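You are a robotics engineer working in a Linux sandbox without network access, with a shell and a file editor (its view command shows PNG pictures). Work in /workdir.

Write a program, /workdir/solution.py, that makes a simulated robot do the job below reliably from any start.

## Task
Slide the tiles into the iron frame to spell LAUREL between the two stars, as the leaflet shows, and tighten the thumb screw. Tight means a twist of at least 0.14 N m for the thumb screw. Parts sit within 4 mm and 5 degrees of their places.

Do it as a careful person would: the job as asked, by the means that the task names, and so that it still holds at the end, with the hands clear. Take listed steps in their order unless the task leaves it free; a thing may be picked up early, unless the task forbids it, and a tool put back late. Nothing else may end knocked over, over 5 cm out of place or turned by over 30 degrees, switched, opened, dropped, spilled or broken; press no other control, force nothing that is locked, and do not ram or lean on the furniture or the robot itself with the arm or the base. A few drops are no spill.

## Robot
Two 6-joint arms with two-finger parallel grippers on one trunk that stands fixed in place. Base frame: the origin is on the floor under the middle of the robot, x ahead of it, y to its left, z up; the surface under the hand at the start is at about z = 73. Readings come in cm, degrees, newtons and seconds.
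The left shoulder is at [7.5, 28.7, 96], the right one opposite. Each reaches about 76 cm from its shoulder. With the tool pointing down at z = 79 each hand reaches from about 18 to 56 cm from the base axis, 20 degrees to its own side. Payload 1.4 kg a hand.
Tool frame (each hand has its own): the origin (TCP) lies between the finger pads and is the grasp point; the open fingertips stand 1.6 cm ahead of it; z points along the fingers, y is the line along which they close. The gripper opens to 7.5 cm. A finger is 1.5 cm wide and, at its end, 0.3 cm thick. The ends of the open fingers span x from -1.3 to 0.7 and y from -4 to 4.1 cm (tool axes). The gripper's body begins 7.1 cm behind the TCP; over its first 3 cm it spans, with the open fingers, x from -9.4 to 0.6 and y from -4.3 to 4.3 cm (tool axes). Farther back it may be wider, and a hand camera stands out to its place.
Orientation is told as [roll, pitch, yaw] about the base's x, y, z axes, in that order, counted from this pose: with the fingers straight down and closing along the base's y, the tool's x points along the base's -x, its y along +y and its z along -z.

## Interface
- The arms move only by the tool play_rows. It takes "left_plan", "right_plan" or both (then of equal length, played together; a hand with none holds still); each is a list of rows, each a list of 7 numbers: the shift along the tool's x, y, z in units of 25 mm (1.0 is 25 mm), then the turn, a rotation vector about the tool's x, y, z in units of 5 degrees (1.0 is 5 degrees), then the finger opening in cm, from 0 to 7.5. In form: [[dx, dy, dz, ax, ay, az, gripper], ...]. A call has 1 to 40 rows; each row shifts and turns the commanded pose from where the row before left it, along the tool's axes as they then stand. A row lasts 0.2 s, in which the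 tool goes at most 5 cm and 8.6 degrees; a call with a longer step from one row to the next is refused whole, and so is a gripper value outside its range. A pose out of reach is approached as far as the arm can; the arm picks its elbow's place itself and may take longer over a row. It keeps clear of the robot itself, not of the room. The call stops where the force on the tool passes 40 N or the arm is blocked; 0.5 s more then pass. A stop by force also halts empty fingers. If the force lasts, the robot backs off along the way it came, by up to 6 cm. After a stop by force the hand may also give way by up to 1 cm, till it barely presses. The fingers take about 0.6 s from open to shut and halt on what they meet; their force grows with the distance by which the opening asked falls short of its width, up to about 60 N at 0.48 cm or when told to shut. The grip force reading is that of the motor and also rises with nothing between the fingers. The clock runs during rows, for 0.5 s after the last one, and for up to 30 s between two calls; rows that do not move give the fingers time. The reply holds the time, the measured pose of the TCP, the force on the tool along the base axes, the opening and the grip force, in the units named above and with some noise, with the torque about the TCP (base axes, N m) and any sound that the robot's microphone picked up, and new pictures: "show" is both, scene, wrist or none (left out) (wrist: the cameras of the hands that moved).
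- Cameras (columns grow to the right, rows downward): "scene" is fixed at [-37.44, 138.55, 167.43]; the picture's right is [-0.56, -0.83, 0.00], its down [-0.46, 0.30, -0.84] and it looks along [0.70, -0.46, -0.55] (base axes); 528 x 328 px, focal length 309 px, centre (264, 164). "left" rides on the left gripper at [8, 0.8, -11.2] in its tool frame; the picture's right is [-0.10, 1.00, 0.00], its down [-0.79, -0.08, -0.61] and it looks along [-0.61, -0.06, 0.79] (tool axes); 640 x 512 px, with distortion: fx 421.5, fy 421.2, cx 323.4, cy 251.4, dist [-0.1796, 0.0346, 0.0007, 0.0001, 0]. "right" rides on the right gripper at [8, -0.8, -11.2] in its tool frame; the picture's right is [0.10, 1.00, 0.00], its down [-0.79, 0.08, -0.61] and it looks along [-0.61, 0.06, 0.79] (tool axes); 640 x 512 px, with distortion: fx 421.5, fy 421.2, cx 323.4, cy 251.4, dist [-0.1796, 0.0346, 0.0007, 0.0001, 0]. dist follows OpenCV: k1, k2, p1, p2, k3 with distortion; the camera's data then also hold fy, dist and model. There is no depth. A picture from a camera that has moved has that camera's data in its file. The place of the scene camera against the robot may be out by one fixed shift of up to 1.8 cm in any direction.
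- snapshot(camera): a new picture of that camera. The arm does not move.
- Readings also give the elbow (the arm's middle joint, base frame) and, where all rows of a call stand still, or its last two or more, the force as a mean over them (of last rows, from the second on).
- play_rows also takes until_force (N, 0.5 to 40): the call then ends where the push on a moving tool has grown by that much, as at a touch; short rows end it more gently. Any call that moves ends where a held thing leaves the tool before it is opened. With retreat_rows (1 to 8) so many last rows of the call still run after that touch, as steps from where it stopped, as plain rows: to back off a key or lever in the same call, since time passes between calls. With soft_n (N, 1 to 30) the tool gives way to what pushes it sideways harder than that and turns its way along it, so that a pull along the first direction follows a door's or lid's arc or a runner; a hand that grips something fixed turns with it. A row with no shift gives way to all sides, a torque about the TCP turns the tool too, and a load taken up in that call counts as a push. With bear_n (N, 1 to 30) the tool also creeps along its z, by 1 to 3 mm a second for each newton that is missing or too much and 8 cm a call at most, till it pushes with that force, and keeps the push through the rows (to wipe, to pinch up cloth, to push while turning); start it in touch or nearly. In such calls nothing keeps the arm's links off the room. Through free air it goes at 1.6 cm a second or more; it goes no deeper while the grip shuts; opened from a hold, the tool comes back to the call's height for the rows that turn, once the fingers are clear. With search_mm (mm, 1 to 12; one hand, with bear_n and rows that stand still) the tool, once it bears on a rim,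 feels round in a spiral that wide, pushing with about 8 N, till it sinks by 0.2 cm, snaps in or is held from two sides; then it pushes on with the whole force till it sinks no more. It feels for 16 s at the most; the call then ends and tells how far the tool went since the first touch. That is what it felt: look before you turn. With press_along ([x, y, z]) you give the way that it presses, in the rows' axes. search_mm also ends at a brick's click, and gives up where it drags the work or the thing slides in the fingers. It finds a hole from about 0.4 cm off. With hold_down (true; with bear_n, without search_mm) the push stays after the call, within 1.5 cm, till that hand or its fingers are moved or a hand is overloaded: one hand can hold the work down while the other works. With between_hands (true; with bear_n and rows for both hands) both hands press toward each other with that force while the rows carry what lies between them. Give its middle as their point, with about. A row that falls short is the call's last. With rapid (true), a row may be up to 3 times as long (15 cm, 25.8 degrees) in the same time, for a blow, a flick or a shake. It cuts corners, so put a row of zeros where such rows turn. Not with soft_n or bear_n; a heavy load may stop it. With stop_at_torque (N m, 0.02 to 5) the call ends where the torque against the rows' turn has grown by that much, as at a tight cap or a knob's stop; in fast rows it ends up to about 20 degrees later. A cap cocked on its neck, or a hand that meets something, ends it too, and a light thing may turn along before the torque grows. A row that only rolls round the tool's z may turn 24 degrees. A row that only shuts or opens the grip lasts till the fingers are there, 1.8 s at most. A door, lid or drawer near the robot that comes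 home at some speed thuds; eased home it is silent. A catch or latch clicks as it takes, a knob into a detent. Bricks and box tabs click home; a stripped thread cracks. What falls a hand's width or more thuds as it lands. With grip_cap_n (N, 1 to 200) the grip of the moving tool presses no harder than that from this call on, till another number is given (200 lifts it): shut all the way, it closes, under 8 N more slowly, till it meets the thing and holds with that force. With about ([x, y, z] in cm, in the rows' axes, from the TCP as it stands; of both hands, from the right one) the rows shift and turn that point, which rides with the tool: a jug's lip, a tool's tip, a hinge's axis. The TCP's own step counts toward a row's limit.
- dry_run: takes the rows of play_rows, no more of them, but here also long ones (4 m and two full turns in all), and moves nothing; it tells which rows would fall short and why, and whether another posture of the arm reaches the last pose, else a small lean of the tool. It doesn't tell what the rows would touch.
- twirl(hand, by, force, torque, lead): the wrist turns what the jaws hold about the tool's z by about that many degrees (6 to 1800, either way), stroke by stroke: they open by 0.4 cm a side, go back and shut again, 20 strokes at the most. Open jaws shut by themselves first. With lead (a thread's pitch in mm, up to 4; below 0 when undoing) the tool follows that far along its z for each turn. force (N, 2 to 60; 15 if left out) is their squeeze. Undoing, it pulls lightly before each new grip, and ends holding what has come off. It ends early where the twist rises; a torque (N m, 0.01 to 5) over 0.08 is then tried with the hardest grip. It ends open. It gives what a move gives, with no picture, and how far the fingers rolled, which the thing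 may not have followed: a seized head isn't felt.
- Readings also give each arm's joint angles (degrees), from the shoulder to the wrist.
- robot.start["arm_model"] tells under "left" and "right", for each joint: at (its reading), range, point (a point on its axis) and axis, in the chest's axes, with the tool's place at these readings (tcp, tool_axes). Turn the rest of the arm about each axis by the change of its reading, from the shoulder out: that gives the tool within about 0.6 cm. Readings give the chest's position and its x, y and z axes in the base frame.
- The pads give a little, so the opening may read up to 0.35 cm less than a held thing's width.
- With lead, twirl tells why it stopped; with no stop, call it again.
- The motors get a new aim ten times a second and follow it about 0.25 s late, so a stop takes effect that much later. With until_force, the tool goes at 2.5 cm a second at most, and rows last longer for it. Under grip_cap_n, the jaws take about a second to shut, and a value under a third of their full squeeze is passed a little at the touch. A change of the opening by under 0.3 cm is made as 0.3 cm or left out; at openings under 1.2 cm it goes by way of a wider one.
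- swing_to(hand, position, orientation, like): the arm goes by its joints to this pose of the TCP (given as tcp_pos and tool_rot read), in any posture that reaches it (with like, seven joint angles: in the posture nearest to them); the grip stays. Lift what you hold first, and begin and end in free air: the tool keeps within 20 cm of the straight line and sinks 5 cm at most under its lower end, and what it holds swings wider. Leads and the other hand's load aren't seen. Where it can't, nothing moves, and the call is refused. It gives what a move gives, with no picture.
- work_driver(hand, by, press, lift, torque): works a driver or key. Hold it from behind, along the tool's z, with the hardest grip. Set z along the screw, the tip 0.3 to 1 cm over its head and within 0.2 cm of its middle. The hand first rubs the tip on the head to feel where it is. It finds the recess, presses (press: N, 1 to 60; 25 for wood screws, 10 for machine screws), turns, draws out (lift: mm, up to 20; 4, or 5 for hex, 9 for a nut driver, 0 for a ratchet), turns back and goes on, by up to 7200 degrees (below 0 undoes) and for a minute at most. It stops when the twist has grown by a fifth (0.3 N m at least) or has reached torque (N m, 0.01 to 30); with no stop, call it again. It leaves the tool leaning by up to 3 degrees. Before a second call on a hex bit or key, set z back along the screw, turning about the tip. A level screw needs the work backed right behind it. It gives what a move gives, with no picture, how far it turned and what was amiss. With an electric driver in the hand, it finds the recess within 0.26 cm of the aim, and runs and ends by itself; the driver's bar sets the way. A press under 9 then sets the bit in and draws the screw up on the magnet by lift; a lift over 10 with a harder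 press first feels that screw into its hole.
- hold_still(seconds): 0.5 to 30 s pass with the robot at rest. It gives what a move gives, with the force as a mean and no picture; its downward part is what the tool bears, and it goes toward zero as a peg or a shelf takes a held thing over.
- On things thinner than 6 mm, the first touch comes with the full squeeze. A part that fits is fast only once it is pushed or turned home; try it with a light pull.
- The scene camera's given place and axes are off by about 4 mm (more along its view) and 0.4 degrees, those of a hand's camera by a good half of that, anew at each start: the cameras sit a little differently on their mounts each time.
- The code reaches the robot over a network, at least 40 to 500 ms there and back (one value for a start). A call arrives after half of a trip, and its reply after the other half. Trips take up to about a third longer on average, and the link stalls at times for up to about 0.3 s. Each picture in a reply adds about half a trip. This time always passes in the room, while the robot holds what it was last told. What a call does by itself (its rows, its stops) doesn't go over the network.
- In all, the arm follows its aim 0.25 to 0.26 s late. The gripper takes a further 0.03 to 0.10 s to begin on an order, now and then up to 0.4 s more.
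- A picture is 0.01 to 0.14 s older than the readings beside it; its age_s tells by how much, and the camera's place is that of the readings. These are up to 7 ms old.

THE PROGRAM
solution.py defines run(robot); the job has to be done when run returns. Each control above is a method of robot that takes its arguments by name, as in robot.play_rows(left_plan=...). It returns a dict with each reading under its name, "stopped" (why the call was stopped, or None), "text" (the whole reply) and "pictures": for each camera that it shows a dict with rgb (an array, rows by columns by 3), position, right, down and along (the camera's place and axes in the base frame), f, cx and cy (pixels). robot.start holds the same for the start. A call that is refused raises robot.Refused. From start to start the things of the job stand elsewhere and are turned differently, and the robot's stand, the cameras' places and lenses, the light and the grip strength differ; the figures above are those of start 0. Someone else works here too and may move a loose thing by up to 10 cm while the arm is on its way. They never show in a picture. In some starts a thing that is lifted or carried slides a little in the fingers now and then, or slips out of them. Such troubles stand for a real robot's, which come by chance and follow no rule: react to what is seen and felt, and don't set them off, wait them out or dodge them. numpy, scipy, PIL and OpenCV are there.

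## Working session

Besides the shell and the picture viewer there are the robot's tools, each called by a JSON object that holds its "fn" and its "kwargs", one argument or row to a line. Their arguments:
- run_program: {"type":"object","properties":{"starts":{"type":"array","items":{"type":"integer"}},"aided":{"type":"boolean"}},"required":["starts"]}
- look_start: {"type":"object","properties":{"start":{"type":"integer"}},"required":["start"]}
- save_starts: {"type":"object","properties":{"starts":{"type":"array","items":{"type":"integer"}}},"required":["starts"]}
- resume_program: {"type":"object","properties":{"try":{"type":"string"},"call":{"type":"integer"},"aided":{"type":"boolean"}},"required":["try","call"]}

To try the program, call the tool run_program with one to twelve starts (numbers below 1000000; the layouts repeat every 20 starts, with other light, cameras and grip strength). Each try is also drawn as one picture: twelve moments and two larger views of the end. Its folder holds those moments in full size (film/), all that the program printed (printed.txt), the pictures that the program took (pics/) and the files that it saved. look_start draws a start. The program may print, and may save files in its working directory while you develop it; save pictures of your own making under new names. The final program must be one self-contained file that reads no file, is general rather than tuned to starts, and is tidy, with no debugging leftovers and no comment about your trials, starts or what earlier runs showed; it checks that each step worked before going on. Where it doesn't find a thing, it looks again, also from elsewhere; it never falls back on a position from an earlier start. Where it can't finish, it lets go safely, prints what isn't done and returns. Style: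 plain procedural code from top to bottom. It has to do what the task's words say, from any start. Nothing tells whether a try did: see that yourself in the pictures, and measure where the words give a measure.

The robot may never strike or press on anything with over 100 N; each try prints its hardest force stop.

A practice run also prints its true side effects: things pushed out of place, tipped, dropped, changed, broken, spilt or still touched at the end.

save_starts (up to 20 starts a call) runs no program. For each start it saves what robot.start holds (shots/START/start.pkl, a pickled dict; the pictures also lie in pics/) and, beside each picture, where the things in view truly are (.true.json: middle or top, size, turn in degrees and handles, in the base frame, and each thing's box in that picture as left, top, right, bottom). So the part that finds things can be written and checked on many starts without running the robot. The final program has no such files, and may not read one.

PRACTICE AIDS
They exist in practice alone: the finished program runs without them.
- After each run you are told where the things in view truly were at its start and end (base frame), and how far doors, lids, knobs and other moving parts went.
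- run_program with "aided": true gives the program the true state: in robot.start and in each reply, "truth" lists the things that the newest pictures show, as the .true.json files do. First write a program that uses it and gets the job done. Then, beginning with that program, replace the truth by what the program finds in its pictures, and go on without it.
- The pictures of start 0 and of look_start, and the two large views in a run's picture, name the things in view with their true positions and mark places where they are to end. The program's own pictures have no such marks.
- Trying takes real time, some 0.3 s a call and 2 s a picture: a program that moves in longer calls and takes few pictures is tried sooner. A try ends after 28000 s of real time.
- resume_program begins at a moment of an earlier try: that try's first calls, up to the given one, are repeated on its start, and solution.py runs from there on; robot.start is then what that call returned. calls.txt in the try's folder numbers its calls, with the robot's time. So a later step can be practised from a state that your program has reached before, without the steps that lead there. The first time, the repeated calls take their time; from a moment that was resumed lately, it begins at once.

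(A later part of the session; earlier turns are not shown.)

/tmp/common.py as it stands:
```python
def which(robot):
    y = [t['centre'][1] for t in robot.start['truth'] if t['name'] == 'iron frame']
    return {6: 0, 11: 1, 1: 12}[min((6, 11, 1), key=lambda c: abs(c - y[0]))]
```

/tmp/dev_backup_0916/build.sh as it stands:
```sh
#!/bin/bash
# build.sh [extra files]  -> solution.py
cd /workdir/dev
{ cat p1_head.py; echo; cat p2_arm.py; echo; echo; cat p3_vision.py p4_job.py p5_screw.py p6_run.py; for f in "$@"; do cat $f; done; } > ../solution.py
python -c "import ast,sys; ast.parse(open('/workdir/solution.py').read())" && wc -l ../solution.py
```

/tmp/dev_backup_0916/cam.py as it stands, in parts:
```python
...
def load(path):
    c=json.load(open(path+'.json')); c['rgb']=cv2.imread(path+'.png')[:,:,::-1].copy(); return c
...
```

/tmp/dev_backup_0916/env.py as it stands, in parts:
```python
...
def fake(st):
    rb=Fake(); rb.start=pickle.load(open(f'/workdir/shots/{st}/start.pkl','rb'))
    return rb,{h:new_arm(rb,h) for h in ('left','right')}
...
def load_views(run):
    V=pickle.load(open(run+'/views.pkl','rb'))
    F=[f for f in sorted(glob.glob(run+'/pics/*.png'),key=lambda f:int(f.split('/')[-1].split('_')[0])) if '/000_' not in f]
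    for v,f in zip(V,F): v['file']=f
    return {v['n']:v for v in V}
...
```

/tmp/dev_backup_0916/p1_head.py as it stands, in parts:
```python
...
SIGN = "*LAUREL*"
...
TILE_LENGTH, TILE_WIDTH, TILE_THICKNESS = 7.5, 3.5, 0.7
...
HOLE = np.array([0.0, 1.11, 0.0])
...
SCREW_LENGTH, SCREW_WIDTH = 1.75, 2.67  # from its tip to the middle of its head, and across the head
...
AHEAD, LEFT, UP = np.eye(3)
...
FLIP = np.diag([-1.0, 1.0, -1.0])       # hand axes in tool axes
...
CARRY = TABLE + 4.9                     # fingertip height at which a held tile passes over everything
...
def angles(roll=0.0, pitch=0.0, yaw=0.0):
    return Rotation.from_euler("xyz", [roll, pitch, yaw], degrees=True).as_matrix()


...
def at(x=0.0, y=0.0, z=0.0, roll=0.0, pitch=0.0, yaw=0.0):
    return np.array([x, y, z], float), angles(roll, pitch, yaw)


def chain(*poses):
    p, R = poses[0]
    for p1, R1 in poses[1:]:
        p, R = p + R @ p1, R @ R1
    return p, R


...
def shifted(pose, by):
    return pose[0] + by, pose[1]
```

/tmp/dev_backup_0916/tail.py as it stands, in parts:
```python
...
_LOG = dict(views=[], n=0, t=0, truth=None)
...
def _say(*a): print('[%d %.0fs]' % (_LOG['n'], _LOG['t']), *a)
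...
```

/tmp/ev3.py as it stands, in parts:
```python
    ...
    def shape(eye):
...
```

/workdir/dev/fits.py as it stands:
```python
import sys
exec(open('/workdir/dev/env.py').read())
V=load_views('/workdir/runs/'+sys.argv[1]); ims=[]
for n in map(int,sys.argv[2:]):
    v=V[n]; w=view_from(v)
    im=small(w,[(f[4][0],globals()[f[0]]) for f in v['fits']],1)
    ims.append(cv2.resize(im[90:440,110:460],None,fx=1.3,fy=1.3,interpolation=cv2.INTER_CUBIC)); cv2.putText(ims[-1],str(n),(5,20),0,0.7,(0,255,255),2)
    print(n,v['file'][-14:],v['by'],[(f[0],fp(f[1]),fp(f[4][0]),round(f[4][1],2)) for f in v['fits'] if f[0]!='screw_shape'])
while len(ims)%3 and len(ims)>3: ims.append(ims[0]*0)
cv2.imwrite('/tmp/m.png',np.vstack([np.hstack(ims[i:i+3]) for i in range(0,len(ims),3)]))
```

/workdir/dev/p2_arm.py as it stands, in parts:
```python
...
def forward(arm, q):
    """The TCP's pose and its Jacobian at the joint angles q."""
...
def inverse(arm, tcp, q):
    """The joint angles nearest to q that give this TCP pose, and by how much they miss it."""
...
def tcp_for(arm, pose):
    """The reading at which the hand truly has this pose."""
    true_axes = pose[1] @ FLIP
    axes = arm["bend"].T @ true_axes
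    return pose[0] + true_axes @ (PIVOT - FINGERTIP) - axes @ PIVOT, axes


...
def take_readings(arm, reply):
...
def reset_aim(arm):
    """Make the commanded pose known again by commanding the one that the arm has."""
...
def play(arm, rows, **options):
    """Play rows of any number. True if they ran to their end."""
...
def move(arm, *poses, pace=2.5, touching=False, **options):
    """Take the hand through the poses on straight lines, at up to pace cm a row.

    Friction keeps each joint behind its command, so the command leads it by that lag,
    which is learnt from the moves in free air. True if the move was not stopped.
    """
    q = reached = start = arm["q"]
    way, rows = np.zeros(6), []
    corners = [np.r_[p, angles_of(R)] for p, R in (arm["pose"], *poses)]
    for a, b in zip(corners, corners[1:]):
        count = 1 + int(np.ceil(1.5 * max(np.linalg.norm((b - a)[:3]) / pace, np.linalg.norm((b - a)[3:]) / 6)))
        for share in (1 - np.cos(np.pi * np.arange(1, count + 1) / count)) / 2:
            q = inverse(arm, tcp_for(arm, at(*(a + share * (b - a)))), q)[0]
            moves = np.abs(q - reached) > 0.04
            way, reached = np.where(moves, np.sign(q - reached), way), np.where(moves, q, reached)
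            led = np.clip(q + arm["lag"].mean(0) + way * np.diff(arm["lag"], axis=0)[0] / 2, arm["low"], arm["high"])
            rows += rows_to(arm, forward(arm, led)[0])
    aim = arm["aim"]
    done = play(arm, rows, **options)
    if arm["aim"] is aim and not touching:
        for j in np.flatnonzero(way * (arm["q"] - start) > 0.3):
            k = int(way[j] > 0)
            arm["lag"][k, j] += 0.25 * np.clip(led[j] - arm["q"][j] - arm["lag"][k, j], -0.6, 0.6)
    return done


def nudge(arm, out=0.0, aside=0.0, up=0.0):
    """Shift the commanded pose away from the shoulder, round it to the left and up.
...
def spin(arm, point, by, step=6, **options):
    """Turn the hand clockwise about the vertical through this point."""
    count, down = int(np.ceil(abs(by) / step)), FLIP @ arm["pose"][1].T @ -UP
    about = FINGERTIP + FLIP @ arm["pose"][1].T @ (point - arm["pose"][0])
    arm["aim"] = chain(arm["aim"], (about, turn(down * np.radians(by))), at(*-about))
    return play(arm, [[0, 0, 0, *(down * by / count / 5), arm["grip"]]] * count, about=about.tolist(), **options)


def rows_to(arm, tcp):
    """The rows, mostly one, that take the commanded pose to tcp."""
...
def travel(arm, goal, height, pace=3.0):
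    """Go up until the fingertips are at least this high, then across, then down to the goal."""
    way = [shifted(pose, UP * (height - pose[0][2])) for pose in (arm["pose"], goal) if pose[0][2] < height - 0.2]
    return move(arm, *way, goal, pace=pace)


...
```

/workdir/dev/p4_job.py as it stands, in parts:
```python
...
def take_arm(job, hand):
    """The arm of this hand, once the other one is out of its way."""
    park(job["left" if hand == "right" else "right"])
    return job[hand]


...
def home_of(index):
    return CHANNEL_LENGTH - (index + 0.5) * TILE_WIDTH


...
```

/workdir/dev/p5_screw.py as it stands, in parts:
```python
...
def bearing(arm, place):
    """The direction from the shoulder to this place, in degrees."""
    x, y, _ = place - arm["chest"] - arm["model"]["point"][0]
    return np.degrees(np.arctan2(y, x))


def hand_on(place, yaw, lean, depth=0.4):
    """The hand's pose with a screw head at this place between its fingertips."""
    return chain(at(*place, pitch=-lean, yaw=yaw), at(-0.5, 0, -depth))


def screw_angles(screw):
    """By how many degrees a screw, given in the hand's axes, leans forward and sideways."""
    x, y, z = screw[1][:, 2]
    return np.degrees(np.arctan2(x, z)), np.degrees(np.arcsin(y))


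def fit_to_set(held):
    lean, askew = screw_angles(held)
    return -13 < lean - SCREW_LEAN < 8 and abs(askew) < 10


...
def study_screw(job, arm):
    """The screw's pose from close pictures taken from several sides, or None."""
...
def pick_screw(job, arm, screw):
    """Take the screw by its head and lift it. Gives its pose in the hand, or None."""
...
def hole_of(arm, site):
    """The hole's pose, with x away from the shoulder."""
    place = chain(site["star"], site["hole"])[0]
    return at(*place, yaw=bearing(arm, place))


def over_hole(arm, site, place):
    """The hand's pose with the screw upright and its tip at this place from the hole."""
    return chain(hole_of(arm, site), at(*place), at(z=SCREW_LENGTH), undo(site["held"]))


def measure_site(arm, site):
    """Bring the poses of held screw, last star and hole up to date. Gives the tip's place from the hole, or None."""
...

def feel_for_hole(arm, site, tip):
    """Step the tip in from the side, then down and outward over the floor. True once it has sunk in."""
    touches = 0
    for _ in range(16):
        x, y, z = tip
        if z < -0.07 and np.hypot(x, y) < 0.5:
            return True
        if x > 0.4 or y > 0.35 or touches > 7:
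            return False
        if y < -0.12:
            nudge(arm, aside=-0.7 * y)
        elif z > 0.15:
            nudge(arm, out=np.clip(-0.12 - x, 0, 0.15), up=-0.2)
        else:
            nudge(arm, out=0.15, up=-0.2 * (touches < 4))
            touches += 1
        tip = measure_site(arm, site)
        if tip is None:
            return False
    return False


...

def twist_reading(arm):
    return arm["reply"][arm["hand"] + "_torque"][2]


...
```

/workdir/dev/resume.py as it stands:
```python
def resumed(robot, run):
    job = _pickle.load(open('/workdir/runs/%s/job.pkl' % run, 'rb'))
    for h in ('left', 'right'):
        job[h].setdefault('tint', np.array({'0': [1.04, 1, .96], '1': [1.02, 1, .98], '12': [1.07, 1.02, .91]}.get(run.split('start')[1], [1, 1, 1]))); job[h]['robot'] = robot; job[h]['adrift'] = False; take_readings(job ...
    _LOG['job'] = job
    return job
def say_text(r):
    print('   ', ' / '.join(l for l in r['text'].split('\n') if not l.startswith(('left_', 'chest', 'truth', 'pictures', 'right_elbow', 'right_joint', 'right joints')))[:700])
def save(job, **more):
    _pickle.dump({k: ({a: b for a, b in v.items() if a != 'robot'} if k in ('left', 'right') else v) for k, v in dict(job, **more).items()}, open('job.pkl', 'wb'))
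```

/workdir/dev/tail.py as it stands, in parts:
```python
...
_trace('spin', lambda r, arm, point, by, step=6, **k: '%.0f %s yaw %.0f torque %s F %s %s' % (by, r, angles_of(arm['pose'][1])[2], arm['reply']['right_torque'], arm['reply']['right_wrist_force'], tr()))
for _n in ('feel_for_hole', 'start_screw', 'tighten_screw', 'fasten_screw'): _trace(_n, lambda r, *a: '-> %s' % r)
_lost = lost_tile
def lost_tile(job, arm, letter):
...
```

```bash
cd /workdir/dev && cat > /tmp/j.py <<'EOF'
exec(open('/workdir/dev/env.py').read())
rb,arms=fake(0); arm=arms['right']
for y in (-13.1,-8.1,-3.1):
    pl=np.array([46.9,y,77.2]); b=bearing(arm,pl)
    for lean in (30,36,42):
        pose=hand_on(pl,b,lean)
        q,_=inverse(arm,tcp_for(arm,pose),np.array([0.0,45,70,45,90,0]))
        r=angles(yaw=b)
        print(y,lean,'q',q,'down',inverse(arm,tcp_for(arm,shifted(pose,-UP)),q)[0]-q,'out',inverse(arm,tcp_for(arm,shifted(pose,r[:,0])),q)[0]-q,'left',inverse(arm,tcp_for(arm,shifted(pose,r[:,1])),q)[0]-q)
def show(run,lo,hi):
    C=pickle.load(open(run+'/calls.pkl','rb')); V=load_views(run); last=None
    for n,name,k,r in C:
        if not lo<=n<=hi: continue
        if 'right_tcp_pos' in r:
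            take_readings(arm,r)
            q=arm['q']; 
            if last is not None: print(n,name,len(k.get('right_plan',[])),'dq',q-last[0],'dtip',angles(yaw=b).T@(arm['pose'][0]-last[1]))
            last=q,arm['pose'][0]
        elif n in V:
            f=V[n]['fits']
            if len(f)>1: print('        star',angles(yaw=b).T@f[1][4][0][0])
show('/workdir/runs/032_start27',294,364)
EOF
python /tmp/j.py
```

```text
-13.1 30 q [ 22.49  33.56 111.67   4.76  90.    -0.  ] down [ 0.    1.48  0.42 -1.9   0.    0.  ] out [-0.    1.65 -2.94  1.29 -0.   -0.  ] left [ 1.46  0.02 -0.04  0.03  0.73  1.27]
-13.1 36 q [ 22.49  31.24 119.11  -6.36  90.    -0.  ] down [-0.    1.66  0.33 -2.   -0.   -0.  ] out [-0.    1.55 -2.8   1.24 -0.   -0.  ] left [ 1.53  0.02 -0.04  0.03  0.9   1.24]
-13.1 42 q [ 22.49  30.   125.9  -17.91  90.    -0.  ] down [ 0.    1.88  0.23 -2.1   0.    0.  ] out [ 0.    1.44 -2.69  1.24  0.    0.  ] left [ 1.61  0.02 -0.04  0.03  1.08  1.2 ]
-8.1 30 q [ 28.2   37.13 105.27   7.58  90.    -0.  ] down [ 0.    1.38  0.41 -1.8   0.    0.  ] out [-0.    1.71 -3.11  1.4  -0.   -0.  ] left [ 1.39  0.02 -0.04  0.03  0.69  1.2 ]
-8.1 36 q [ 28.2   34.59 113.05  -3.66  90.    -0.  ] down [ 0.    1.55  0.33 -1.88  0.    0.  ] out [-0.    1.6  -2.92  1.33 -0.   -0.  ] left [ 1.45  0.02 -0.04  0.03  0.85  1.17]
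-8.1 42 q [ 28.2   33.11 120.09 -15.22  90.    -0.  ] down [ 0.    1.75  0.22 -1.96  0.    0.  ] out [ 0.    1.48 -2.79  1.31  0.    0.  ] left [ 1.52  0.02 -0.04  0.03  1.02  1.13]
-3.1 30 q [33.37 41.59 97.12 11.27 90.   -0.  ] down [ 0.    1.28  0.42 -1.69  0.    0.  ] out [-0.    1.81 -3.36  1.55 -0.   -0.  ] left [ 1.31  0.02 -0.04  0.03  0.65  1.13]
-3.1 36 q [ 33.37  38.74 105.42  -0.17  90.    -0.  ] down [-0.    1.43  0.32 -1.75  0.    0.  ] out [-0.    1.67 -3.12  1.45 -0.   -0.  ] left [ 1.36  0.02 -0.04  0.03  0.8   1.1 ]
-3.1 42 q [ 33.37  36.95 112.83 -11.79  90.    -0.  ] down [ 0.    1.61  0.21 -1.82  0.    0.  ] out [ 0.    1.54 -2.94  1.4   0.    0.  ] left [ 1.42  0.02 -0.04  0.03  0.95  1.06]
        star [ 39.4  -26.48  75.97]
296 play_rows 9 dq [ 1.32  0.79  0.49 -1.62  0.27  0.85] dtip [ 0.1   1.1  -0.61]
        star [ 39.41 -26.42  75.89]
298 play_rows 8 dq [-0.89 -0.67  0.06  0.55 -0.8  -0.74] dtip [-0.06 -0.56  0.42]
        star [ 39.45 -26.62  75.89]
300 play_rows 10 dq [ 0.59  1.62  0.21 -2.26  0.65  0.65] dtip [ 0.26  0.34 -1.02]
        star [ 39.3  -26.51  76.04]
302 play_rows 1 dq [ 0.58  0.05  0.16 -0.12 -0.15  0.07] dtip [-0.08  0.55 -0.1 ]
        star [ 39.38 -26.4   75.91]
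304 play_rows 1 dq [ 0.18  0.    0.08 -0.09  0.14  0.06] dtip [-0.02  0.11 -0.03]
        star [ 39.4  -26.42  75.91]
306 play_rows 1 dq [ 0.04  0.15  0.02 -0.27  0.03  0.03] dtip [ 0.05  0.03 -0.08]
        star [ 39.37 -26.39  75.91]
308 play_rows 1 dq [ 0.02  0.47 -0.48 -0.1  -0.09  0.02] dtip [ 0.21  0.05 -0.12]
        star [ 39.26 -26.56  75.86]
310 play_rows 1 dq [ 0.    0.08 -0.17  0.19  0.    0.  ] dtip [ 0.01  0.   -0.01]
        star [ 39.28 -26.55  75.85]
312 play_rows 1 dq [-0.02  0.12 -0.3   0.38 -0.01 -0.01] dtip [ 0.01 -0.01 -0.01]
        star [ 39.31 -26.56  75.83]
314 play_rows 1 dq [ 0.06  0.14 -0.41  0.58  0.13  0.05] dtip [ 0.    0.01 -0.  ]
        star [ 39.26 -26.57  75.84]
316 play_rows 1 dq [-0.06  0.19 -0.62  0.83 -0.04 -0.05] dtip [ 0.02 -0.04  0.02]
        star [ 39.29 -26.61  75.84]
318 play_rows 1 dq [ 0.02  0.13 -0.42  0.59  0.01  0.02] dtip [0.   0.02 0.01]
        star [ 39.3  -26.6   75.84]
320 play_rows 1 dq [ 0.02  0.13 -0.43  0.59  0.01  0.02] dtip [0.   0.02 0.01]
        star [ 39.32 -26.58  75.83]
322 play_rows 1 dq [ 0.01  0.07 -0.37  0.6  -0.05 -0.07] dtip [-0.02  0.02  0.03]
        star [ 39.3  -26.56  75.86]
324 play_rows 9 dq [ -2.36  -5.32   9.84 -11.11  -2.09  -0.48] dtip [-0.55 -1.35  1.32]
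        star [ 39.39 -26.77  75.98]
326 play_rows 11 dq [ 1.05  1.46 -0.39 -0.86  0.66  1.05] dtip [ 0.15  0.76 -0.79]
        star [ 39.31 -26.53  75.87]
328 play_rows 1 dq [ 0.56  0.07  0.12 -0.21  0.23  0.28] dtip [-0.02  0.42 -0.08]
        star [ 39.32 -26.51  75.87]
330 play_rows 1 dq [ 0.12  0.07 -0.01 -0.05  0.05 -0.06] dtip [ 0.    0.08 -0.04]
        star [ 39.31 -26.52  75.87]
332 play_rows 1 dq [ 0.    0.49 -0.06 -0.03 -0.01  0.01] dtip [-0.11  0.01 -0.35]
        star [ 39.31 -26.54  75.87]
334 play_rows 1 dq [ 0.08  0.18 -0.18 -0.1   0.05  0.06] dtip [ 0.11  0.05 -0.03]
        star [ 39.31 -26.5   75.87]
336 play_rows 1 dq [ 0.02  0.51 -0.45 -0.36  0.02  0.01] dtip [ 0.29  0.01 -0.1 ]
338 play_rows 9 dq [-1.18 -2.3   0.51  0.98 -0.44 -1.15] dtip [ 0.02 -0.97  1.39]
        star [ 39.32 -26.69  75.9 ]
340 play_rows 11 dq [ 0.53  0.6   0.95 -1.13  0.25  1.03] dtip [-0.41  0.48 -0.74]
        star [ 39.3  -26.46  75.89]
342 play_rows 1 dq [ 0.45  0.19  0.11 -0.3   0.07 -0.04] dtip [-0.02  0.35 -0.15]
        star [ 39.31 -26.46  75.83]
344 play_rows 1 dq [ 0.13  0.1  -0.   -0.    0.18  0.1 ] dtip [-0.03  0.06 -0.08]
        star [ 39.23 -26.48  75.89]
346 play_rows 1 dq [ 0.05  0.33 -0.04 -0.09 -0.14 -0.04] dtip [-0.05  0.08 -0.22]
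        star [ 39.31 -26.48  75.84]
348 play_rows 1 dq [ 0.09  0.22 -0.35  0.02  0.06  0.07] dtip [0.16 0.06 0.  ]
        star [ 39.29 -26.43  75.87]
350 play_rows 1 dq [-0.08  0.28 -0.29 -0.69 -0.03 -0.07] dtip [ 0.38 -0.07  0.08]
        star [ 39.19 -26.39  75.92]
352 play_rows 9 dq [ -1.01   0.76 -10.58  19.23   0.29  -1.48] dtip [-0.82 -1.05  1.28]
        star [ 39.38 -26.7   75.89]
354 play_rows 11 dq [ 0.68  2.11 -2.05  1.5  -0.01  0.68] dtip [ 0.07  0.63 -0.87]
        star [ 39.37 -26.5   75.89]
356 play_rows 1 dq [ 0.44 -0.04  0.27 -0.83  0.37  0.11] dtip [0.19 0.25 0.01]
        star [ 39.37 -26.51  75.93]
358 play_rows 1 dq [ 0.15 -0.03  0.09 -0.06  0.03  0.05] dtip [-0.03  0.13 -0.01]
        star [ 39.34 -26.49  75.94]
360 play_rows 1 dq [-0.08  0.17  0.03 -0.2  -0.09  0.01] dtip [ 0.01 -0.04 -0.12]
        star [ 39.35 -26.52  75.89]
362 play_rows 1 dq [ 0.05  0.21 -0.11 -0.3   0.03  0.04] dtip [ 0.14  0.03 -0.07]
        star [ 39.29 -26.53  75.89]
364 play_rows 1 dq [ 0.01  0.03 -0.01 -0.03  0.01  0.01] dtip [ 0.01  0.01 -0.02]
```

```bash
cd /workdir/dev && cat > /tmp/acc.py <<'EOF'
exec(open('/workdir/dev/env.py').read())
import re
for run in sys.argv[1:]:
    txt=open(run+'/printed.txt').read()
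    fin=re.findall(r'spin .*T\[([^\]]*)\]',txt); hole=np.mean([eval(f) for f in fin[-12:]],0)
    b=np.degrees(np.arctan2(hole[1]+30,hole[0]-6)); R=angles(yaw=b); rows=[]
    for m in re.finditer(r'\[(\d+) \d+s\] measure_site tip \[([^\]]*)\] held \(([^|]*)\|([^)]*)\) hole \[([^\]]*)\] Fz (\S+) s:(\S+)/\d+ .*T\[([^\]]*)\] t(\d+)',txt):
        n=int(m[1]); tip=np.array(m[2].split(),float); held=np.array(m[3].split(),float); T=np.array(eval(m[8]))
        if int(m[9])>2: continue
        true=R.T@(T-[hole[0],hole[1],76.37]); rows.append(np.r_[n,true,tip-true,held[[0,2]]@[0.5,-0.86],float(m[7])])
    A=np.array(rows); print(run,hole)
    for lo,hi in ((0.9,9),(0.45,0.9),(0.2,0.45),(-0.05,0.2),(-1,-0.05)):
        k=(A[:,3]>=lo)&(A[:,3]<hi)
        if k.any(): print('  z',lo,hi,k.sum(),'err mean',A[k,4:7].mean(0),'sd',A[k,4:7].std(0),'share %.2f'%A[k,8].mean())
EOF
python /tmp/acc.py /workdir/runs/032_*
```

```text
/workdir/runs/032_start22 [46.9  -8.1  75.81]
  z 0.9 9 3 err mean [-0.12  0.05  0.09] sd [0.02 0.05 0.03] share 0.91
  z 0.45 0.9 4 err mean [-0.08  0.12  0.1 ] sd [0.04 0.03 0.02] share 0.92
  z 0.2 0.45 7 err mean [0.01 0.09 0.04] sd [0.05 0.02 0.03] share 0.90
  z -0.05 0.2 4 err mean [0.03 0.08 0.06] sd [0.07 0.04 0.01] share 0.91
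  z -1 -0.05 2 err mean [-0.17 -0.05  0.12] sd [0.06 0.   0.03] share 0.83
/workdir/runs/032_start27 [46.8  -3.1  75.85]
  z 0.9 9 8 err mean [-0.09  0.05  0.05] sd [0.05 0.03 0.02] share 0.82
  z 0.45 0.9 3 err mean [-0.05  0.04  0.05] sd [0.07 0.05 0.01] share 0.75
  z 0.2 0.45 12 err mean [0.01 0.08 0.03] sd [0.04 0.04 0.04] share 0.75
  z -0.05 0.2 8 err mean [-0.1   0.07  0.08] sd [0.11 0.03 0.04] share 0.69
  z -1 -0.05 1 err mean [-0.01  0.11  0.06] sd [0. 0. 0.] share 0.65
/workdir/runs/032_start29 [46.8  -3.   75.87]
  z 0.9 9 2 err mean [-0.09  0.08  0.07] sd [0.01 0.02 0.02] share 0.78
  z 0.45 0.9 4 err mean [-0.14  0.11  0.04] sd [0.07 0.04 0.04] share 0.84
  z 0.2 0.45 5 err mean [-0.18  0.12  0.09] sd [0.06 0.02 0.03] share 0.70
  z -0.05 0.2 2 err mean [-0.22  0.12  0.13] sd [0.1  0.03 0.04] share 0.65
  z -1 -0.05 2 err mean [0.14 0.2  0.11] sd [0.09 0.02 0.02] share 0.64
/workdir/runs/032_start35 [ 46.9  -13.1   75.85]
  z 0.9 9 1 err mean [-0.04  0.03 -0.03] sd [0. 0. 0.] share 0.88
  z 0.45 0.9 2 err mean [ 0.04  0.06 -0.03] sd [0.02 0.05 0.01] share 0.88
  z 0.2 0.45 2 err mean [0.03 0.05 0.01] sd [0.04 0.   0.01] share 0.83
  z -0.05 0.2 2 err mean [-0.02  0.04  0.05] sd [0.01 0.01 0.  ] share 0.85
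  z -1 -0.05 1 err mean [0.31 0.18 0.01] sd [0. 0. 0.] share 0.73
```

```bash
cd /workdir/dev && python fits.py 032_start27 295 305 333 347 361 408 >/dev/null; python - <<'EOF'
import cv2
im=cv2.imread('/tmp/m.png'); h=im.shape[0]//2; w=im.shape[1]//3
c=[cv2.resize(im[r*h+210:r*h+400,k*w+170:k*w+360],None,fx=2.4,fy=2.4,interpolation=cv2.INTER_CUBIC) for r in (0,1) for k in range(3)]
import numpy as np
cv2.imwrite('/tmp/m.png',np.vstack([np.hstack(c[:3]),np.hstack(c[3:])]))
EOF
```

```text
(no output)
```

View /tmp/m.png

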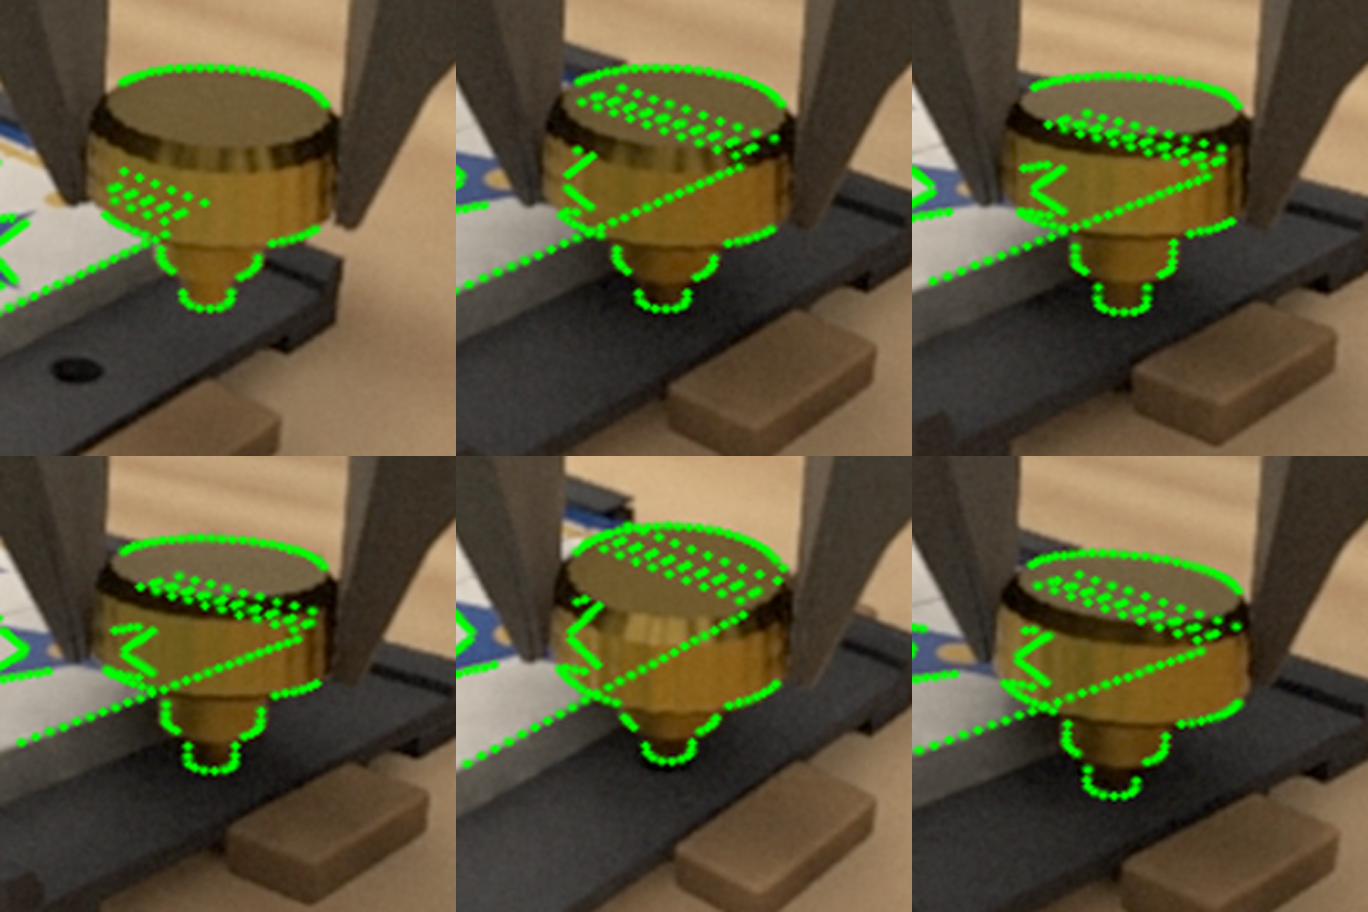

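```bash
cd /workdir/dev && python - <<'EOF'
def sub(path, old, new):
    s = open(path).read()
    assert s.count(old) == 1, (path, old, s.count(old))
    open(path, 'w').write(s.replace(old, new))
def swap(path, name, nxt, new):
    s = open(path).read(); i = s.index('def %s(' % name); j = s.index('def %s(' % nxt) if nxt else len(s)
    open(path, 'w').write(s[:i] + new + ('\n\n' if nxt else '') + s[j:])
swap('p2_arm.py', 'nudge', 'spin', '''def nudge(arm, by):
    """Shift the hand a little with its first three joints, each only the way it last went, so that friction takes nothing."""
    step = np.degrees(np.linalg.solve(forward(arm, arm["q"])[1][:3, :3], by))
    q = inverse(arm, arm["aim"], arm["q"])[0]
    q[:3] += step * (step * arm["way"][:3] > 0)
    q[3:] = (arm["q"] + arm["lag"].mean(0))[3:]
    return play(arm, rows_to(arm, forward(arm, q)[0]))
''')
sub('p2_arm.py', '''    aim = arm["aim"]
    done = play''', '''    aim, arm["way"] = arm["aim"], way
    done = play''')
swap('p5_screw.py', 'feel_for_hole', 'twist_reading', '''def sink_tip(arm, site):
    """Steer the tip over the middle of the hole and lower it. True once it has sunk in without tilting."""
    lean, lowerings = screw_angles(site["held"])[0], 0
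    for _ in range(14):
        tip = measure_site(arm, site)
        if tip is None or abs(screw_angles(site["held"])[0] - lean) > 3.5:
            return False
        if tip[2] < -0.06 and np.hypot(*tip[:2]) < 0.5:
            return True
        miss = [-0.05, 0.04, 0.35] - tip
        if lowerings > 4 or (miss[:2].min() < -0.18 and not lowerings):
            return False
        if lowerings or (miss[:2].max() < 0.08 and miss[2] > -0.15):
            lowerings += 1
            nudge(arm, -0.25 * UP)
        else:
            nudge(arm, hole_of(arm, site)[1] @ miss * 0.75)
    return False


def start_screw(job, arm, held):
    """Set the held screw into its hole and turn it until the thread has taken. True if that went well."""
    last = home_of(len(SIGN) - 1)
    site = dict(held=held, star=chain(job["frame"], at(0, last, TILE_THICKNESS)),
                hole=at(*HOLE - [0, last, TILE_THICKNESS]))
    aloft, hover = (-1.1, -1.4, 1.9), (-0.5, -0.7, 1.1)
    if not travel(arm, over_hole(arm, site, aloft), CARRY, pace=2.0):
        return False
    for _ in range(6):
        if measure_site(arm, site) is None or not fit_to_set(site["held"]):
            return False
        move(arm, over_hole(arm, site, aloft), over_hole(arm, site, hover), pace=0.6)
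        if sink_tip(arm, site):
            down = (FLIP @ arm["pose"][1].T @ -UP).tolist()
            spin(arm, chain(arm["pose"], site["held"])[0], 90, step=4, bear_n=4, press_along=down)
            reset_aim(arm)
            job["screw"] = at(*chain(arm["pose"], site["held"])[0])
            return abs(arm["width"] - SCREW_WIDTH) < 0.3
        if not move(arm, shifted(arm["pose"], 1.2 * UP), over_hole(arm, site, aloft), pace=0.6, touching=True):
            return False
    return False
''')
sub('tail.py', "'feel_for_hole'", "'sink_tip'")
sub('tail.py', "_lost = lost_tile", '''_fasten = fasten_screw
def fasten_screw(job):
    if not _LOG.get('saved'):
        _LOG['saved'] = 1; _say('SAVED')
        _pickle.dump({k: ({a: b for a, b in v.items() if a != 'robot'} if k in ('left', 'right') else v) for k, v in job.items()}, open('job.pkl', 'wb'))
    return _fasten(job)
_lost = lost_tile''')
EOF
cat > /tmp/x.py <<'EOF'
def experiment(robot):
    st = which(robot)
    job = resumed(robot, '014_start%d' % st)
    job['screw'] = at(65.5, {0: 6, 1: 11, 12: 1}[st] - 25.3, 76); job['spins_free'] = False
    arm = take_arm(job, "right")
    held = pick_screw(job, arm, study_screw(job, arm))
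    last = home_of(len(SIGN) - 1)
    site = dict(held=held, star=chain(job["frame"], at(0, last, TILE_THICKNESS)), hole=at(*HOLE - [0, last, TILE_THICKNESS]))
    aloft, hover = (-1.1, -1.4, 1.9), (-0.5, -0.7, 1.1)
    if not travel(arm, over_hole(arm, site, aloft), CARRY, pace=2.0): return
    for _ in range(8):
        if measure_site(arm, site) is None: return
        move(arm, over_hole(arm, site, aloft), over_hole(arm, site, hover), pace=0.6)
        sink_tip(arm, site)
        if not move(arm, shifted(arm["pose"], 1.2 * UP), over_hole(arm, site, aloft), pace=0.6, touching=True): return
EOF
./build.sh tail.py resume.py /tmp/common.py /tmp/x.py
```

```text
1452 ../solution.py
```

{"fn": "resume_program", "kwargs": {
  "try": "014_start1",
  "call": 292,
  "aided": true
}}

```text
start 1: the program ran to its end; ended at 631 s after 128 calls; force stops 0; side effects: sign screw is still touched; picture: runs/033_start1/film.png
truly, at the start (base frame, cm): star tile middle [56.1, 32.5, 75.6], turned -88.0 degrees; letter l tile middle [45.4, -10.5, 75.6], turned -93.0 degrees; letter a tile middle [56.1, -17.5, 75.6], turned -89.0 degrees; letter u tile middle [45.4, 39.5, 75.6], turned 88.0 degrees; letter r tile middle [56.1, -10.5, 75.6], turned -92.0 degrees; letter e tile middle [45.4, -17.5, 75.6], turned -87.0 degrees; letter l tile middle [56.1, 39.5, 75.6], turned 91.0 degrees; star tile middle [45.4, 32.5, 75.6], turned -91.0 degrees; iron frame middle [46.9, 11.0, 75.3], turned -90.0 degrees; tile work board middle [55.4, 11.0, 74.2], turned -90.0 degrees
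truly, at the end (base frame, cm): star tile middle [46.9, -0.7, 75.5], turned -90.0 degrees; letter l tile middle [46.9, 20.4, 75.5], turned -90.0 degrees; letter a tile middle [46.9, 16.9, 75.5], turned -90.0 degrees; letter u tile middle [46.8, 13.4, 75.5], turned -90.0 degrees; letter r tile middle [46.8, 9.9, 75.5], turned -90.0 degrees; letter e tile middle [46.8, 6.3, 75.5], turned -90.0 degrees; letter l tile middle [46.9, 2.8, 75.5], turned -90.0 degrees; star tile middle [46.9, 23.9, 75.5], turned -90.0 degrees; thumb screw middle [46.6, -4.7, 78.4], turned -67.0 degrees; iron frame middle [46.8, 11.0, 75.3], turned -90.0 degrees; tile work board middle [55.4, 11.0, 74.2], turned -90.0 degrees; house sign leaflet middle [83.4, -27.5, 86.3], turned -90.0 degrees
609s] measure_site tip [-0.67 -0.99  1.13] held (0.55 0.03 0.09 | -0.9 37.8 -0.0) hole [-0.12 -2.49] Fz 1.4 s:0.89/83 s:0.92/129 T[46.8, -4.3, 77.4] t1 y-67.0
[101 610s] measure_site tip [-0.38  0.05  0.41] held (0.58 0.03 0.02 | -0.7 37.1 0.0) hole [-0.12 -2.49] Fz 0.3 s:0.85/79 s:0.95/89 T[46.4, -3.3, 76.7] t1 y-65.0
[103 612s] measure_site tip [0.06 0.05 0.57] held (0.50 0.02 0.16 | -0.8 38.0 -0.0) hole [-0.12 -2.49] Fz -0.2 s:0.92/86 s:0.96/107 T[46.9, -3.0, 76.8] t1 y-65.0
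[105 612s] measure_site tip [0.04 0.07 0.45] held (0.52 0.02 0.13 | -0.6 38.2 -0.0) hole [-0.12 -2.49] Fz 0.4 s:0.89/82 s:0.93/97 T[46.9, -3.0, 76.7] t1 y-65.0
[107 614s] measure_site tip [0.23 0.09 0.19] held (0.57 0.02 0.05 | -0.7 37.8 -0.0) hole [-0.12 -2.49] Fz 0.2 s:0.91/85 s:0.93/92 T[46.9, -3.0, 76.5] t1 y-65.0
[109 615s] measure_site tip [0.19 0.08 0.22] held (0.53 0.02 0.11 | -0.6 37.8 -0.0) hole [-0.12 -2.49] Fz 0.6 s:0.82/75 s:0.90/91 T[46.9, -3.0, 76.5] t1 y-65.0
[111 616s] measure_site tip [0.24 0.07 0.23] held (0.52 0.02 0.13 | -0.5 38.1 -0.0) hole [-0.12 -2.49] Fz 0.7 s:0.89/83 s:0.93/94 T[47.0, -2.9, 76.5] t1 y-65.0
[113 617s] measure_site tip [0.52 0.11 0.18] held (0.55 0.03 0.08 | -0.8 37.9 -0.0) hole [-0.12 -2.49] Fz 4.1 s:0.81/77 s:0.86/88 T[47.1, -2.8, 76.5] t1 y-65.0
[115 618s] measure_site tip [0.48 0.09 0.22] held (0.55 0.03 0.10 | -0.5 38.1 -0.0) hole [-0.12 -2.49] Fz 4.3 s:0.86/82 s:0.92/97 T[47.2, -2.8, 76.5] t1 y-65.0
[115 618s] sink_tip -> False
[117 621s] measure_site tip [-1.33 -1.31  1.76] held (0.53 0.03 0.11 | -0.8 37.9 -0.0) hole [-0.12 -2.49] Fz -2.3 s:0.89/84 s:0.92/134 T[46.4, -4.9, 78.1] t1 y-66.0
[119 624s] measure_site tip [-0.61 -0.93  0.96] held (0.56 0.03 0.07 | -1.0 37.6 -0.0) hole [-0.09 -2.49] Fz -0.6 s:0.87/82 s:0.94/127 T[46.8, -4.2, 77.3] t1 y-66.0
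[121 625s] measure_site tip [-0.24 -0.07  0.61] held (0.56 0.03 0.07 | -0.6 37.7 -0.0) hole [-0.09 -2.49] Fz 0.6 s:0.87/82 s:0.95/104 T[46.7, -3.3, 76.9] t1 y-66.0
[123 626s] measure_site tip [-0.11 -0.06  0.33] held (0.57 0.03 0.05 | -0.5 37.5 0.0) hole [-0.09 -2.49] Fz -0.2 s:0.88/83 s:0.96/99 T[46.8, -3.3, 76.6] t1 y-66.0
[125 627s] measure_site tip [-0.1   0.03  0.33] held (0.57 0.03 0.05 | -0.4 37.6 -0.0) hole [-0.09 -2.49] Fz -0.6 s:0.84/78 s:0.93/95 T[46.7, -3.2, 76.7] t1 y-65.0
[127 628s] measure_site tip [ 0.35 -0.03  0.16] held (0.59 0.02 0.02 | -1.6 33.3 0.1) hole [-0.09 -2.49] Fz -0.1 s:0.89/81 s:0.93/91 T[47.0, -3.0, 76.5] t5 y-66.0
[127 628s] sink_tip -> False
[128 631s] END
```

```bash
cd /workdir && cat > dev/site.sh <<'EOF'
#!/bin/bash
grep -E "measure_site|sink_tip|start_screw|REPLY|EXC" $1/printed.txt | sed -E 's/ [0-9]+s\] measure_site tip//; s/held \(([^|]*)\|([^)]*)\)/h(\1|\2)/; s/ s:[0-9.]+\/[0-9]+ T/ T/; s/hole \[[^]]*\]//; s/ y-?[0-9.]+$//' | cut -c1-150
EOF
chmod +x dev/site.sh; dev/site.sh runs/033_*
```

```text
[11 [-1.68 -1.53  1.73] h(0.51 0.03 0.38 | -0.0 37.0 0.0)  Fz -1.3 s:0.91/85 T[46.4, -5.3, 78.1] t1
[13 [-0.71 -0.57  0.73] h(0.53 0.03 0.33 | -0.2 37.4 0.0)  Fz -0.1 s:0.95/88 T[46.6, -4.0, 77.1] t1
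[15 [-0.41 -0.13  0.35] h(0.53 0.03 0.34 | 0.1 37.3 0.0)  Fz 0.7 s:0.84/78 T[46.6, -3.5, 76.7] t1
[17 [-0.25  0.08  0.44] h(0.53 0.02 0.33 | 0.4 37.0 0.0)  Fz -0.5 s:0.88/83 T[46.7, -3.2, 76.8] t1
[19 [0.   0.11 0.39] h(0.54 0.03 0.33 | 0.6 37.1 0.0)  Fz 0.2 s:0.82/76 T[46.9, -3.0, 76.7] t1
[21 [-0.19  0.08  0.14] h(0.53 0.03 0.33 | 0.2 37.3 0.0)  Fz 0.2 s:0.83/77 T[46.8, -3.1, 76.4] t0
[23 [ 0.05  0.01 -0.11] h(0.57 0.03 0.21 | -0.6 36.7 0.0)  Fz 2.1 s:0.83/77 T[46.9, -3.1, 76.2] t0
[23 547s] sink_tip -> True
[25 [-1.55 -1.13  1.75] h(0.52 0.02 0.31 | -0.9 37.4 -0.0)  Fz -0.8 s:0.88/82 T[46.2, -4.8, 78.0] t0
[27 [-0.67 -0.91  0.82] h(0.53 0.02 0.30 | -0.8 36.8 0.0)  Fz 1.4 s:0.89/83 T[46.7, -4.3, 77.2] t1
[29 [-0.33 -0.13  0.52] h(0.55 0.03 0.25 | -0.3 36.6 0.0)  Fz -0.3 s:0.84/78 T[46.6, -3.5, 76.9] t1
[31 [-0.2  -0.12  0.27] h(0.51 0.02 0.32 | -0.3 37.1 0.0)  Fz -1.0 s:0.82/75 T[46.8, -3.3, 76.6] t1
[33 [0.04 0.08 0.39] h(0.52 0.03 0.31 | -0.2 37.0 0.0)  Fz -1.2 s:0.81/75 T[46.9, -3.0, 76.7] t1
[35 [0.03 0.15 0.26] h(0.56 0.03 0.24 | 0.0 36.6 0.0)  Fz -0.2 s:0.81/75 T[46.8, -3.0, 76.6] t1
[37 [0.06 0.03 0.03] h(0.47 0.02 0.29 | -2.0 37.9 -0.0)  Fz 0.0 s:0.87/81 T[46.9, -3.1, 76.4] t2
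[39 [ 0.22  0.08 -0.14] h(0.54 0.02 0.14 | -0.9 37.0 0.0)  Fz 1.6 s:0.88/82 T[46.9, -3.1, 76.2] t0
[39 559s] sink_tip -> True
[41 [-1.64 -1.38  1.64] h(0.48 0.02 0.25 | -1.0 37.9 -0.0)  Fz -1.8 s:0.91/85 T[46.2, -5.1, 78.0] t0
[43 [-0.82 -0.86  0.98] h(0.49 0.03 0.24 | -1.1 37.3 0.0)  Fz 0.9 s:0.94/87 T[46.6, -4.3, 77.3] t1
[45 [-0.39 -0.01  0.46] h(0.50 0.02 0.20 | -0.3 37.0 0.0)  Fz -0.3 s:0.84/78 T[46.4, -3.4, 76.8] t1
[47 [-0.21 -0.03  0.32] h(0.48 0.02 0.24 | -0.8 37.5 -0.0)  Fz 0.0 s:0.78/73 T[46.7, -3.3, 76.6] t1
[49 [-0.01 -0.    0.44] h(0.48 0.03 0.25 | -0.4 37.4 0.0)  Fz 0.3 s:0.86/80 T[46.8, -3.1, 76.8] t1
[51 [ 0.04 -0.01  0.11] h(0.50 0.02 0.21 | -0.9 37.1 0.0)  Fz 0.4 s:0.72/68 T[46.8, -3.1, 76.5] t1
[53 [ 0.07  0.03 -0.11] h(0.52 0.03 0.18 | -0.9 37.6 -0.0)  Fz 1.2 s:0.80/75 T[46.8, -3.1, 76.2] t0
[53 570s] sink_tip -> True
[55 [-1.37 -1.27  1.51] h(0.47 0.02 0.25 | -1.1 37.9 -0.0)  Fz -1.1 s:0.89/84 T[46.4, -4.9, 77.8] t0
[57 [-0.63 -1.05  1.09] h(0.48 0.03 0.25 | -1.3 37.7 -0.0)  Fz 0.1 s:0.89/84 T[46.9, -4.3, 77.4] t1
[59 [-0.29 -0.06  0.49] h(0.48 0.03 0.25 | -0.6 37.8 -0.0)  Fz -0.4 s:0.83/77 T[46.6, -3.4, 76.8] t1
[61 [-0.27  0.11  0.26] h(0.50 0.02 0.21 | -0.7 37.5 -0.0)  Fz -0.1 s:0.75/70 T[46.5, -3.2, 76.6] t0
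[63 [0.21 0.22 0.34] h(0.49 0.03 0.24 | -0.4 37.7 -0.0)  Fz 0.1 s:0.77/72 T[46.8, -2.9, 76.7] t1
[63 579s] sink_tip -> False
[65 [-1.4  -1.46  1.64] h(0.48 0.02 0.24 | -1.0 37.8 -0.0)  Fz -1.3 s:0.87/81 T[46.4, -5.1, 78.0] t1
[67 [-0.72 -1.1   1.07] h(0.48 0.03 0.25 | -1.3 37.7 -0.0)  Fz -0.1 s:0.88/83 T[46.8, -4.4, 77.4] t1
[69 [-0.12  0.03  0.45] h(0.49 0.03 0.23 | -0.8 37.8 -0.0)  Fz 0.7 s:0.88/82 T[46.7, -3.2, 76.8] t1
[71 [-0.11  0.04  0.32] h(0.51 0.02 0.20 | -0.4 37.7 -0.0)  Fz -0.1 s:0.86/80 T[46.7, -3.2, 76.7] t1
[73 [-0.26  0.02  0.11] h(0.47 0.02 0.26 | -0.9 38.1 -0.0)  Fz 0.6 s:0.85/79 T[46.6, -3.2, 76.4] t0
[75 [ 0.12  0.04 -0.13] h(0.60 0.03 -0.00 | -0.5 37.4 -0.0)  Fz 0.6 s:0.73/68 T[46.9, -3.1, 76.2] t0
[75 589s] sink_tip -> True
[77 [-1.38 -1.44  1.72] h(0.54 0.03 0.09 | -0.9 38.1 -0.0)  Fz -1.9 s:0.85/80 T[46.5, -5.0, 78.0] t1
[79 [-0.76 -0.87  1.12] h(0.54 0.03 0.10 | -1.0 37.7 -0.0)  Fz 0.6 s:0.88/83 T[46.7, -4.2, 77.4] t1
[81 [-0.17 -0.1   0.54] h(0.53 0.03 0.11 | -1.0 38.2 -0.0)  Fz 0.3 s:0.88/82 T[46.7, -3.3, 76.8] t1
[83 [ 0.07 -0.09  0.44] h(0.54 0.03 0.10 | -0.9 38.0 -0.0)  Fz -0.1 s:0.90/84 T[46.9, -3.1, 76.7] t1
[85 [ 0.1  -0.03  0.42] h(0.54 0.03 0.10 | -0.7 37.8 -0.0)  Fz 0.0 s:0.88/83 T[46.9, -3.1, 76.7] t1
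[87 [0.29 0.06 0.28] h(0.53 0.02 0.13 | -0.8 38.2 -0.0)  Fz 0.4 s:0.85/79 T[47.1, -2.9, 76.6] t1
[89 [0.28 0.07 0.22] h(0.51 0.02 0.15 | -0.7 38.5 -0.0)  Fz 2.0 s:0.88/83 T[47.1, -2.9, 76.5] t1
[91 [0.42 0.05 0.26] h(0.52 0.03 0.13 | -0.9 38.1 -0.0)  Fz 2.4 s:0.89/83 T[47.3, -2.8, 76.5] t1
[93 [0.48 0.09 0.23] h(0.51 0.03 0.15 | -0.6 38.3 -0.0)  Fz 1.6 s:0.92/87 T[47.3, -2.7, 76.5] t1
[95 [0.39 0.07 0.26] h(0.48 0.02 0.20 | -0.8 38.5 -0.0)  Fz 3.4 s:0.87/80 T[47.3, -2.7, 76.5] t1
[95 604s] sink_tip -> False
[97 [-1.26 -1.46  1.52] h(0.54 0.03 0.10 | -0.8 37.9 -0.0)  Fz -2.5 s:0.90/85 T[46.6, -5.0, 77.9] t1
[99 [-0.67 -0.99  1.13] h(0.55 0.03 0.09 | -0.9 37.8 -0.0)  Fz 1.4 s:0.89/83 T[46.8, -4.3, 77.4] t1
[101 [-0.38  0.05  0.41] h(0.58 0.03 0.02 | -0.7 37.1 0.0)  Fz 0.3 s:0.85/79 T[46.4, -3.3, 76.7] t1
[103 [0.06 0.05 0.57] h(0.50 0.02 0.16 | -0.8 38.0 -0.0)  Fz -0.2 s:0.92/86 T[46.9, -3.0, 76.8] t1
[105 [0.04 0.07 0.45] h(0.52 0.02 0.13 | -0.6 38.2 -0.0)  Fz 0.4 s:0.89/82 T[46.9, -3.0, 76.7] t1
[107 [0.23 0.09 0.19] h(0.57 0.02 0.05 | -0.7 37.8 -0.0)  Fz 0.2 s:0.91/85 T[46.9, -3.0, 76.5] t1
[109 [0.19 0.08 0.22] h(0.53 0.02 0.11 | -0.6 37.8 -0.0)  Fz 0.6 s:0.82/75 T[46.9, -3.0, 76.5] t1
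[111 [0.24 0.07 0.23] h(0.52 0.02 0.13 | -0.5 38.1 -0.0)  Fz 0.7 s:0.89/83 T[47.0, -2.9, 76.5] t1
[113 [0.52 0.11 0.18] h(0.55 0.03 0.08 | -0.8 37.9 -0.0)  Fz 4.1 s:0.81/77 T[47.1, -2.8, 76.5] t1
[115 [0.48 0.09 0.22] h(0.55 0.03 0.10 | -0.5 38.1 -0.0)  Fz 4.3 s:0.86/82 T[47.2, -2.8, 76.5] t1
[115 618s] sink_tip -> False
[117 [-1.33 -1.31  1.76] h(0.53 0.03 0.11 | -0.8 37.9 -0.0)  Fz -2.3 s:0.89/84 T[46.4, -4.9, 78.1] t1
[119 [-0.61 -0.93  0.96] h(0.56 0.03 0.07 | -1.0 37.6 -0.0)  Fz -0.6 s:0.87/82 T[46.8, -4.2, 77.3] t1
[121 [-0.24 -0.07  0.61] h(0.56 0.03 0.07 | -0.6 37.7 -0.0)  Fz 0.6 s:0.87/82 T[46.7, -3.3, 76.9] t1
[123 [-0.11 -0.06  0.33] h(0.57 0.03 0.05 | -0.5 37.5 0.0)  Fz -0.2 s:0.88/83 T[46.8, -3.3, 76.6] t1
[125 [-0.1   0.03  0.33] h(0.57 0.03 0.05 | -0.4 37.6 -0.0)  Fz -0.6 s:0.84/78 T[46.7, -3.2, 76.7] t1
[127 [ 0.35 -0.03  0.16] h(0.59 0.02 0.02 | -1.6 33.3 0.1)  Fz -0.1 s:0.89/81 T[47.0, -3.0, 76.5] t5
[127 628s] sink_tip -> False
```

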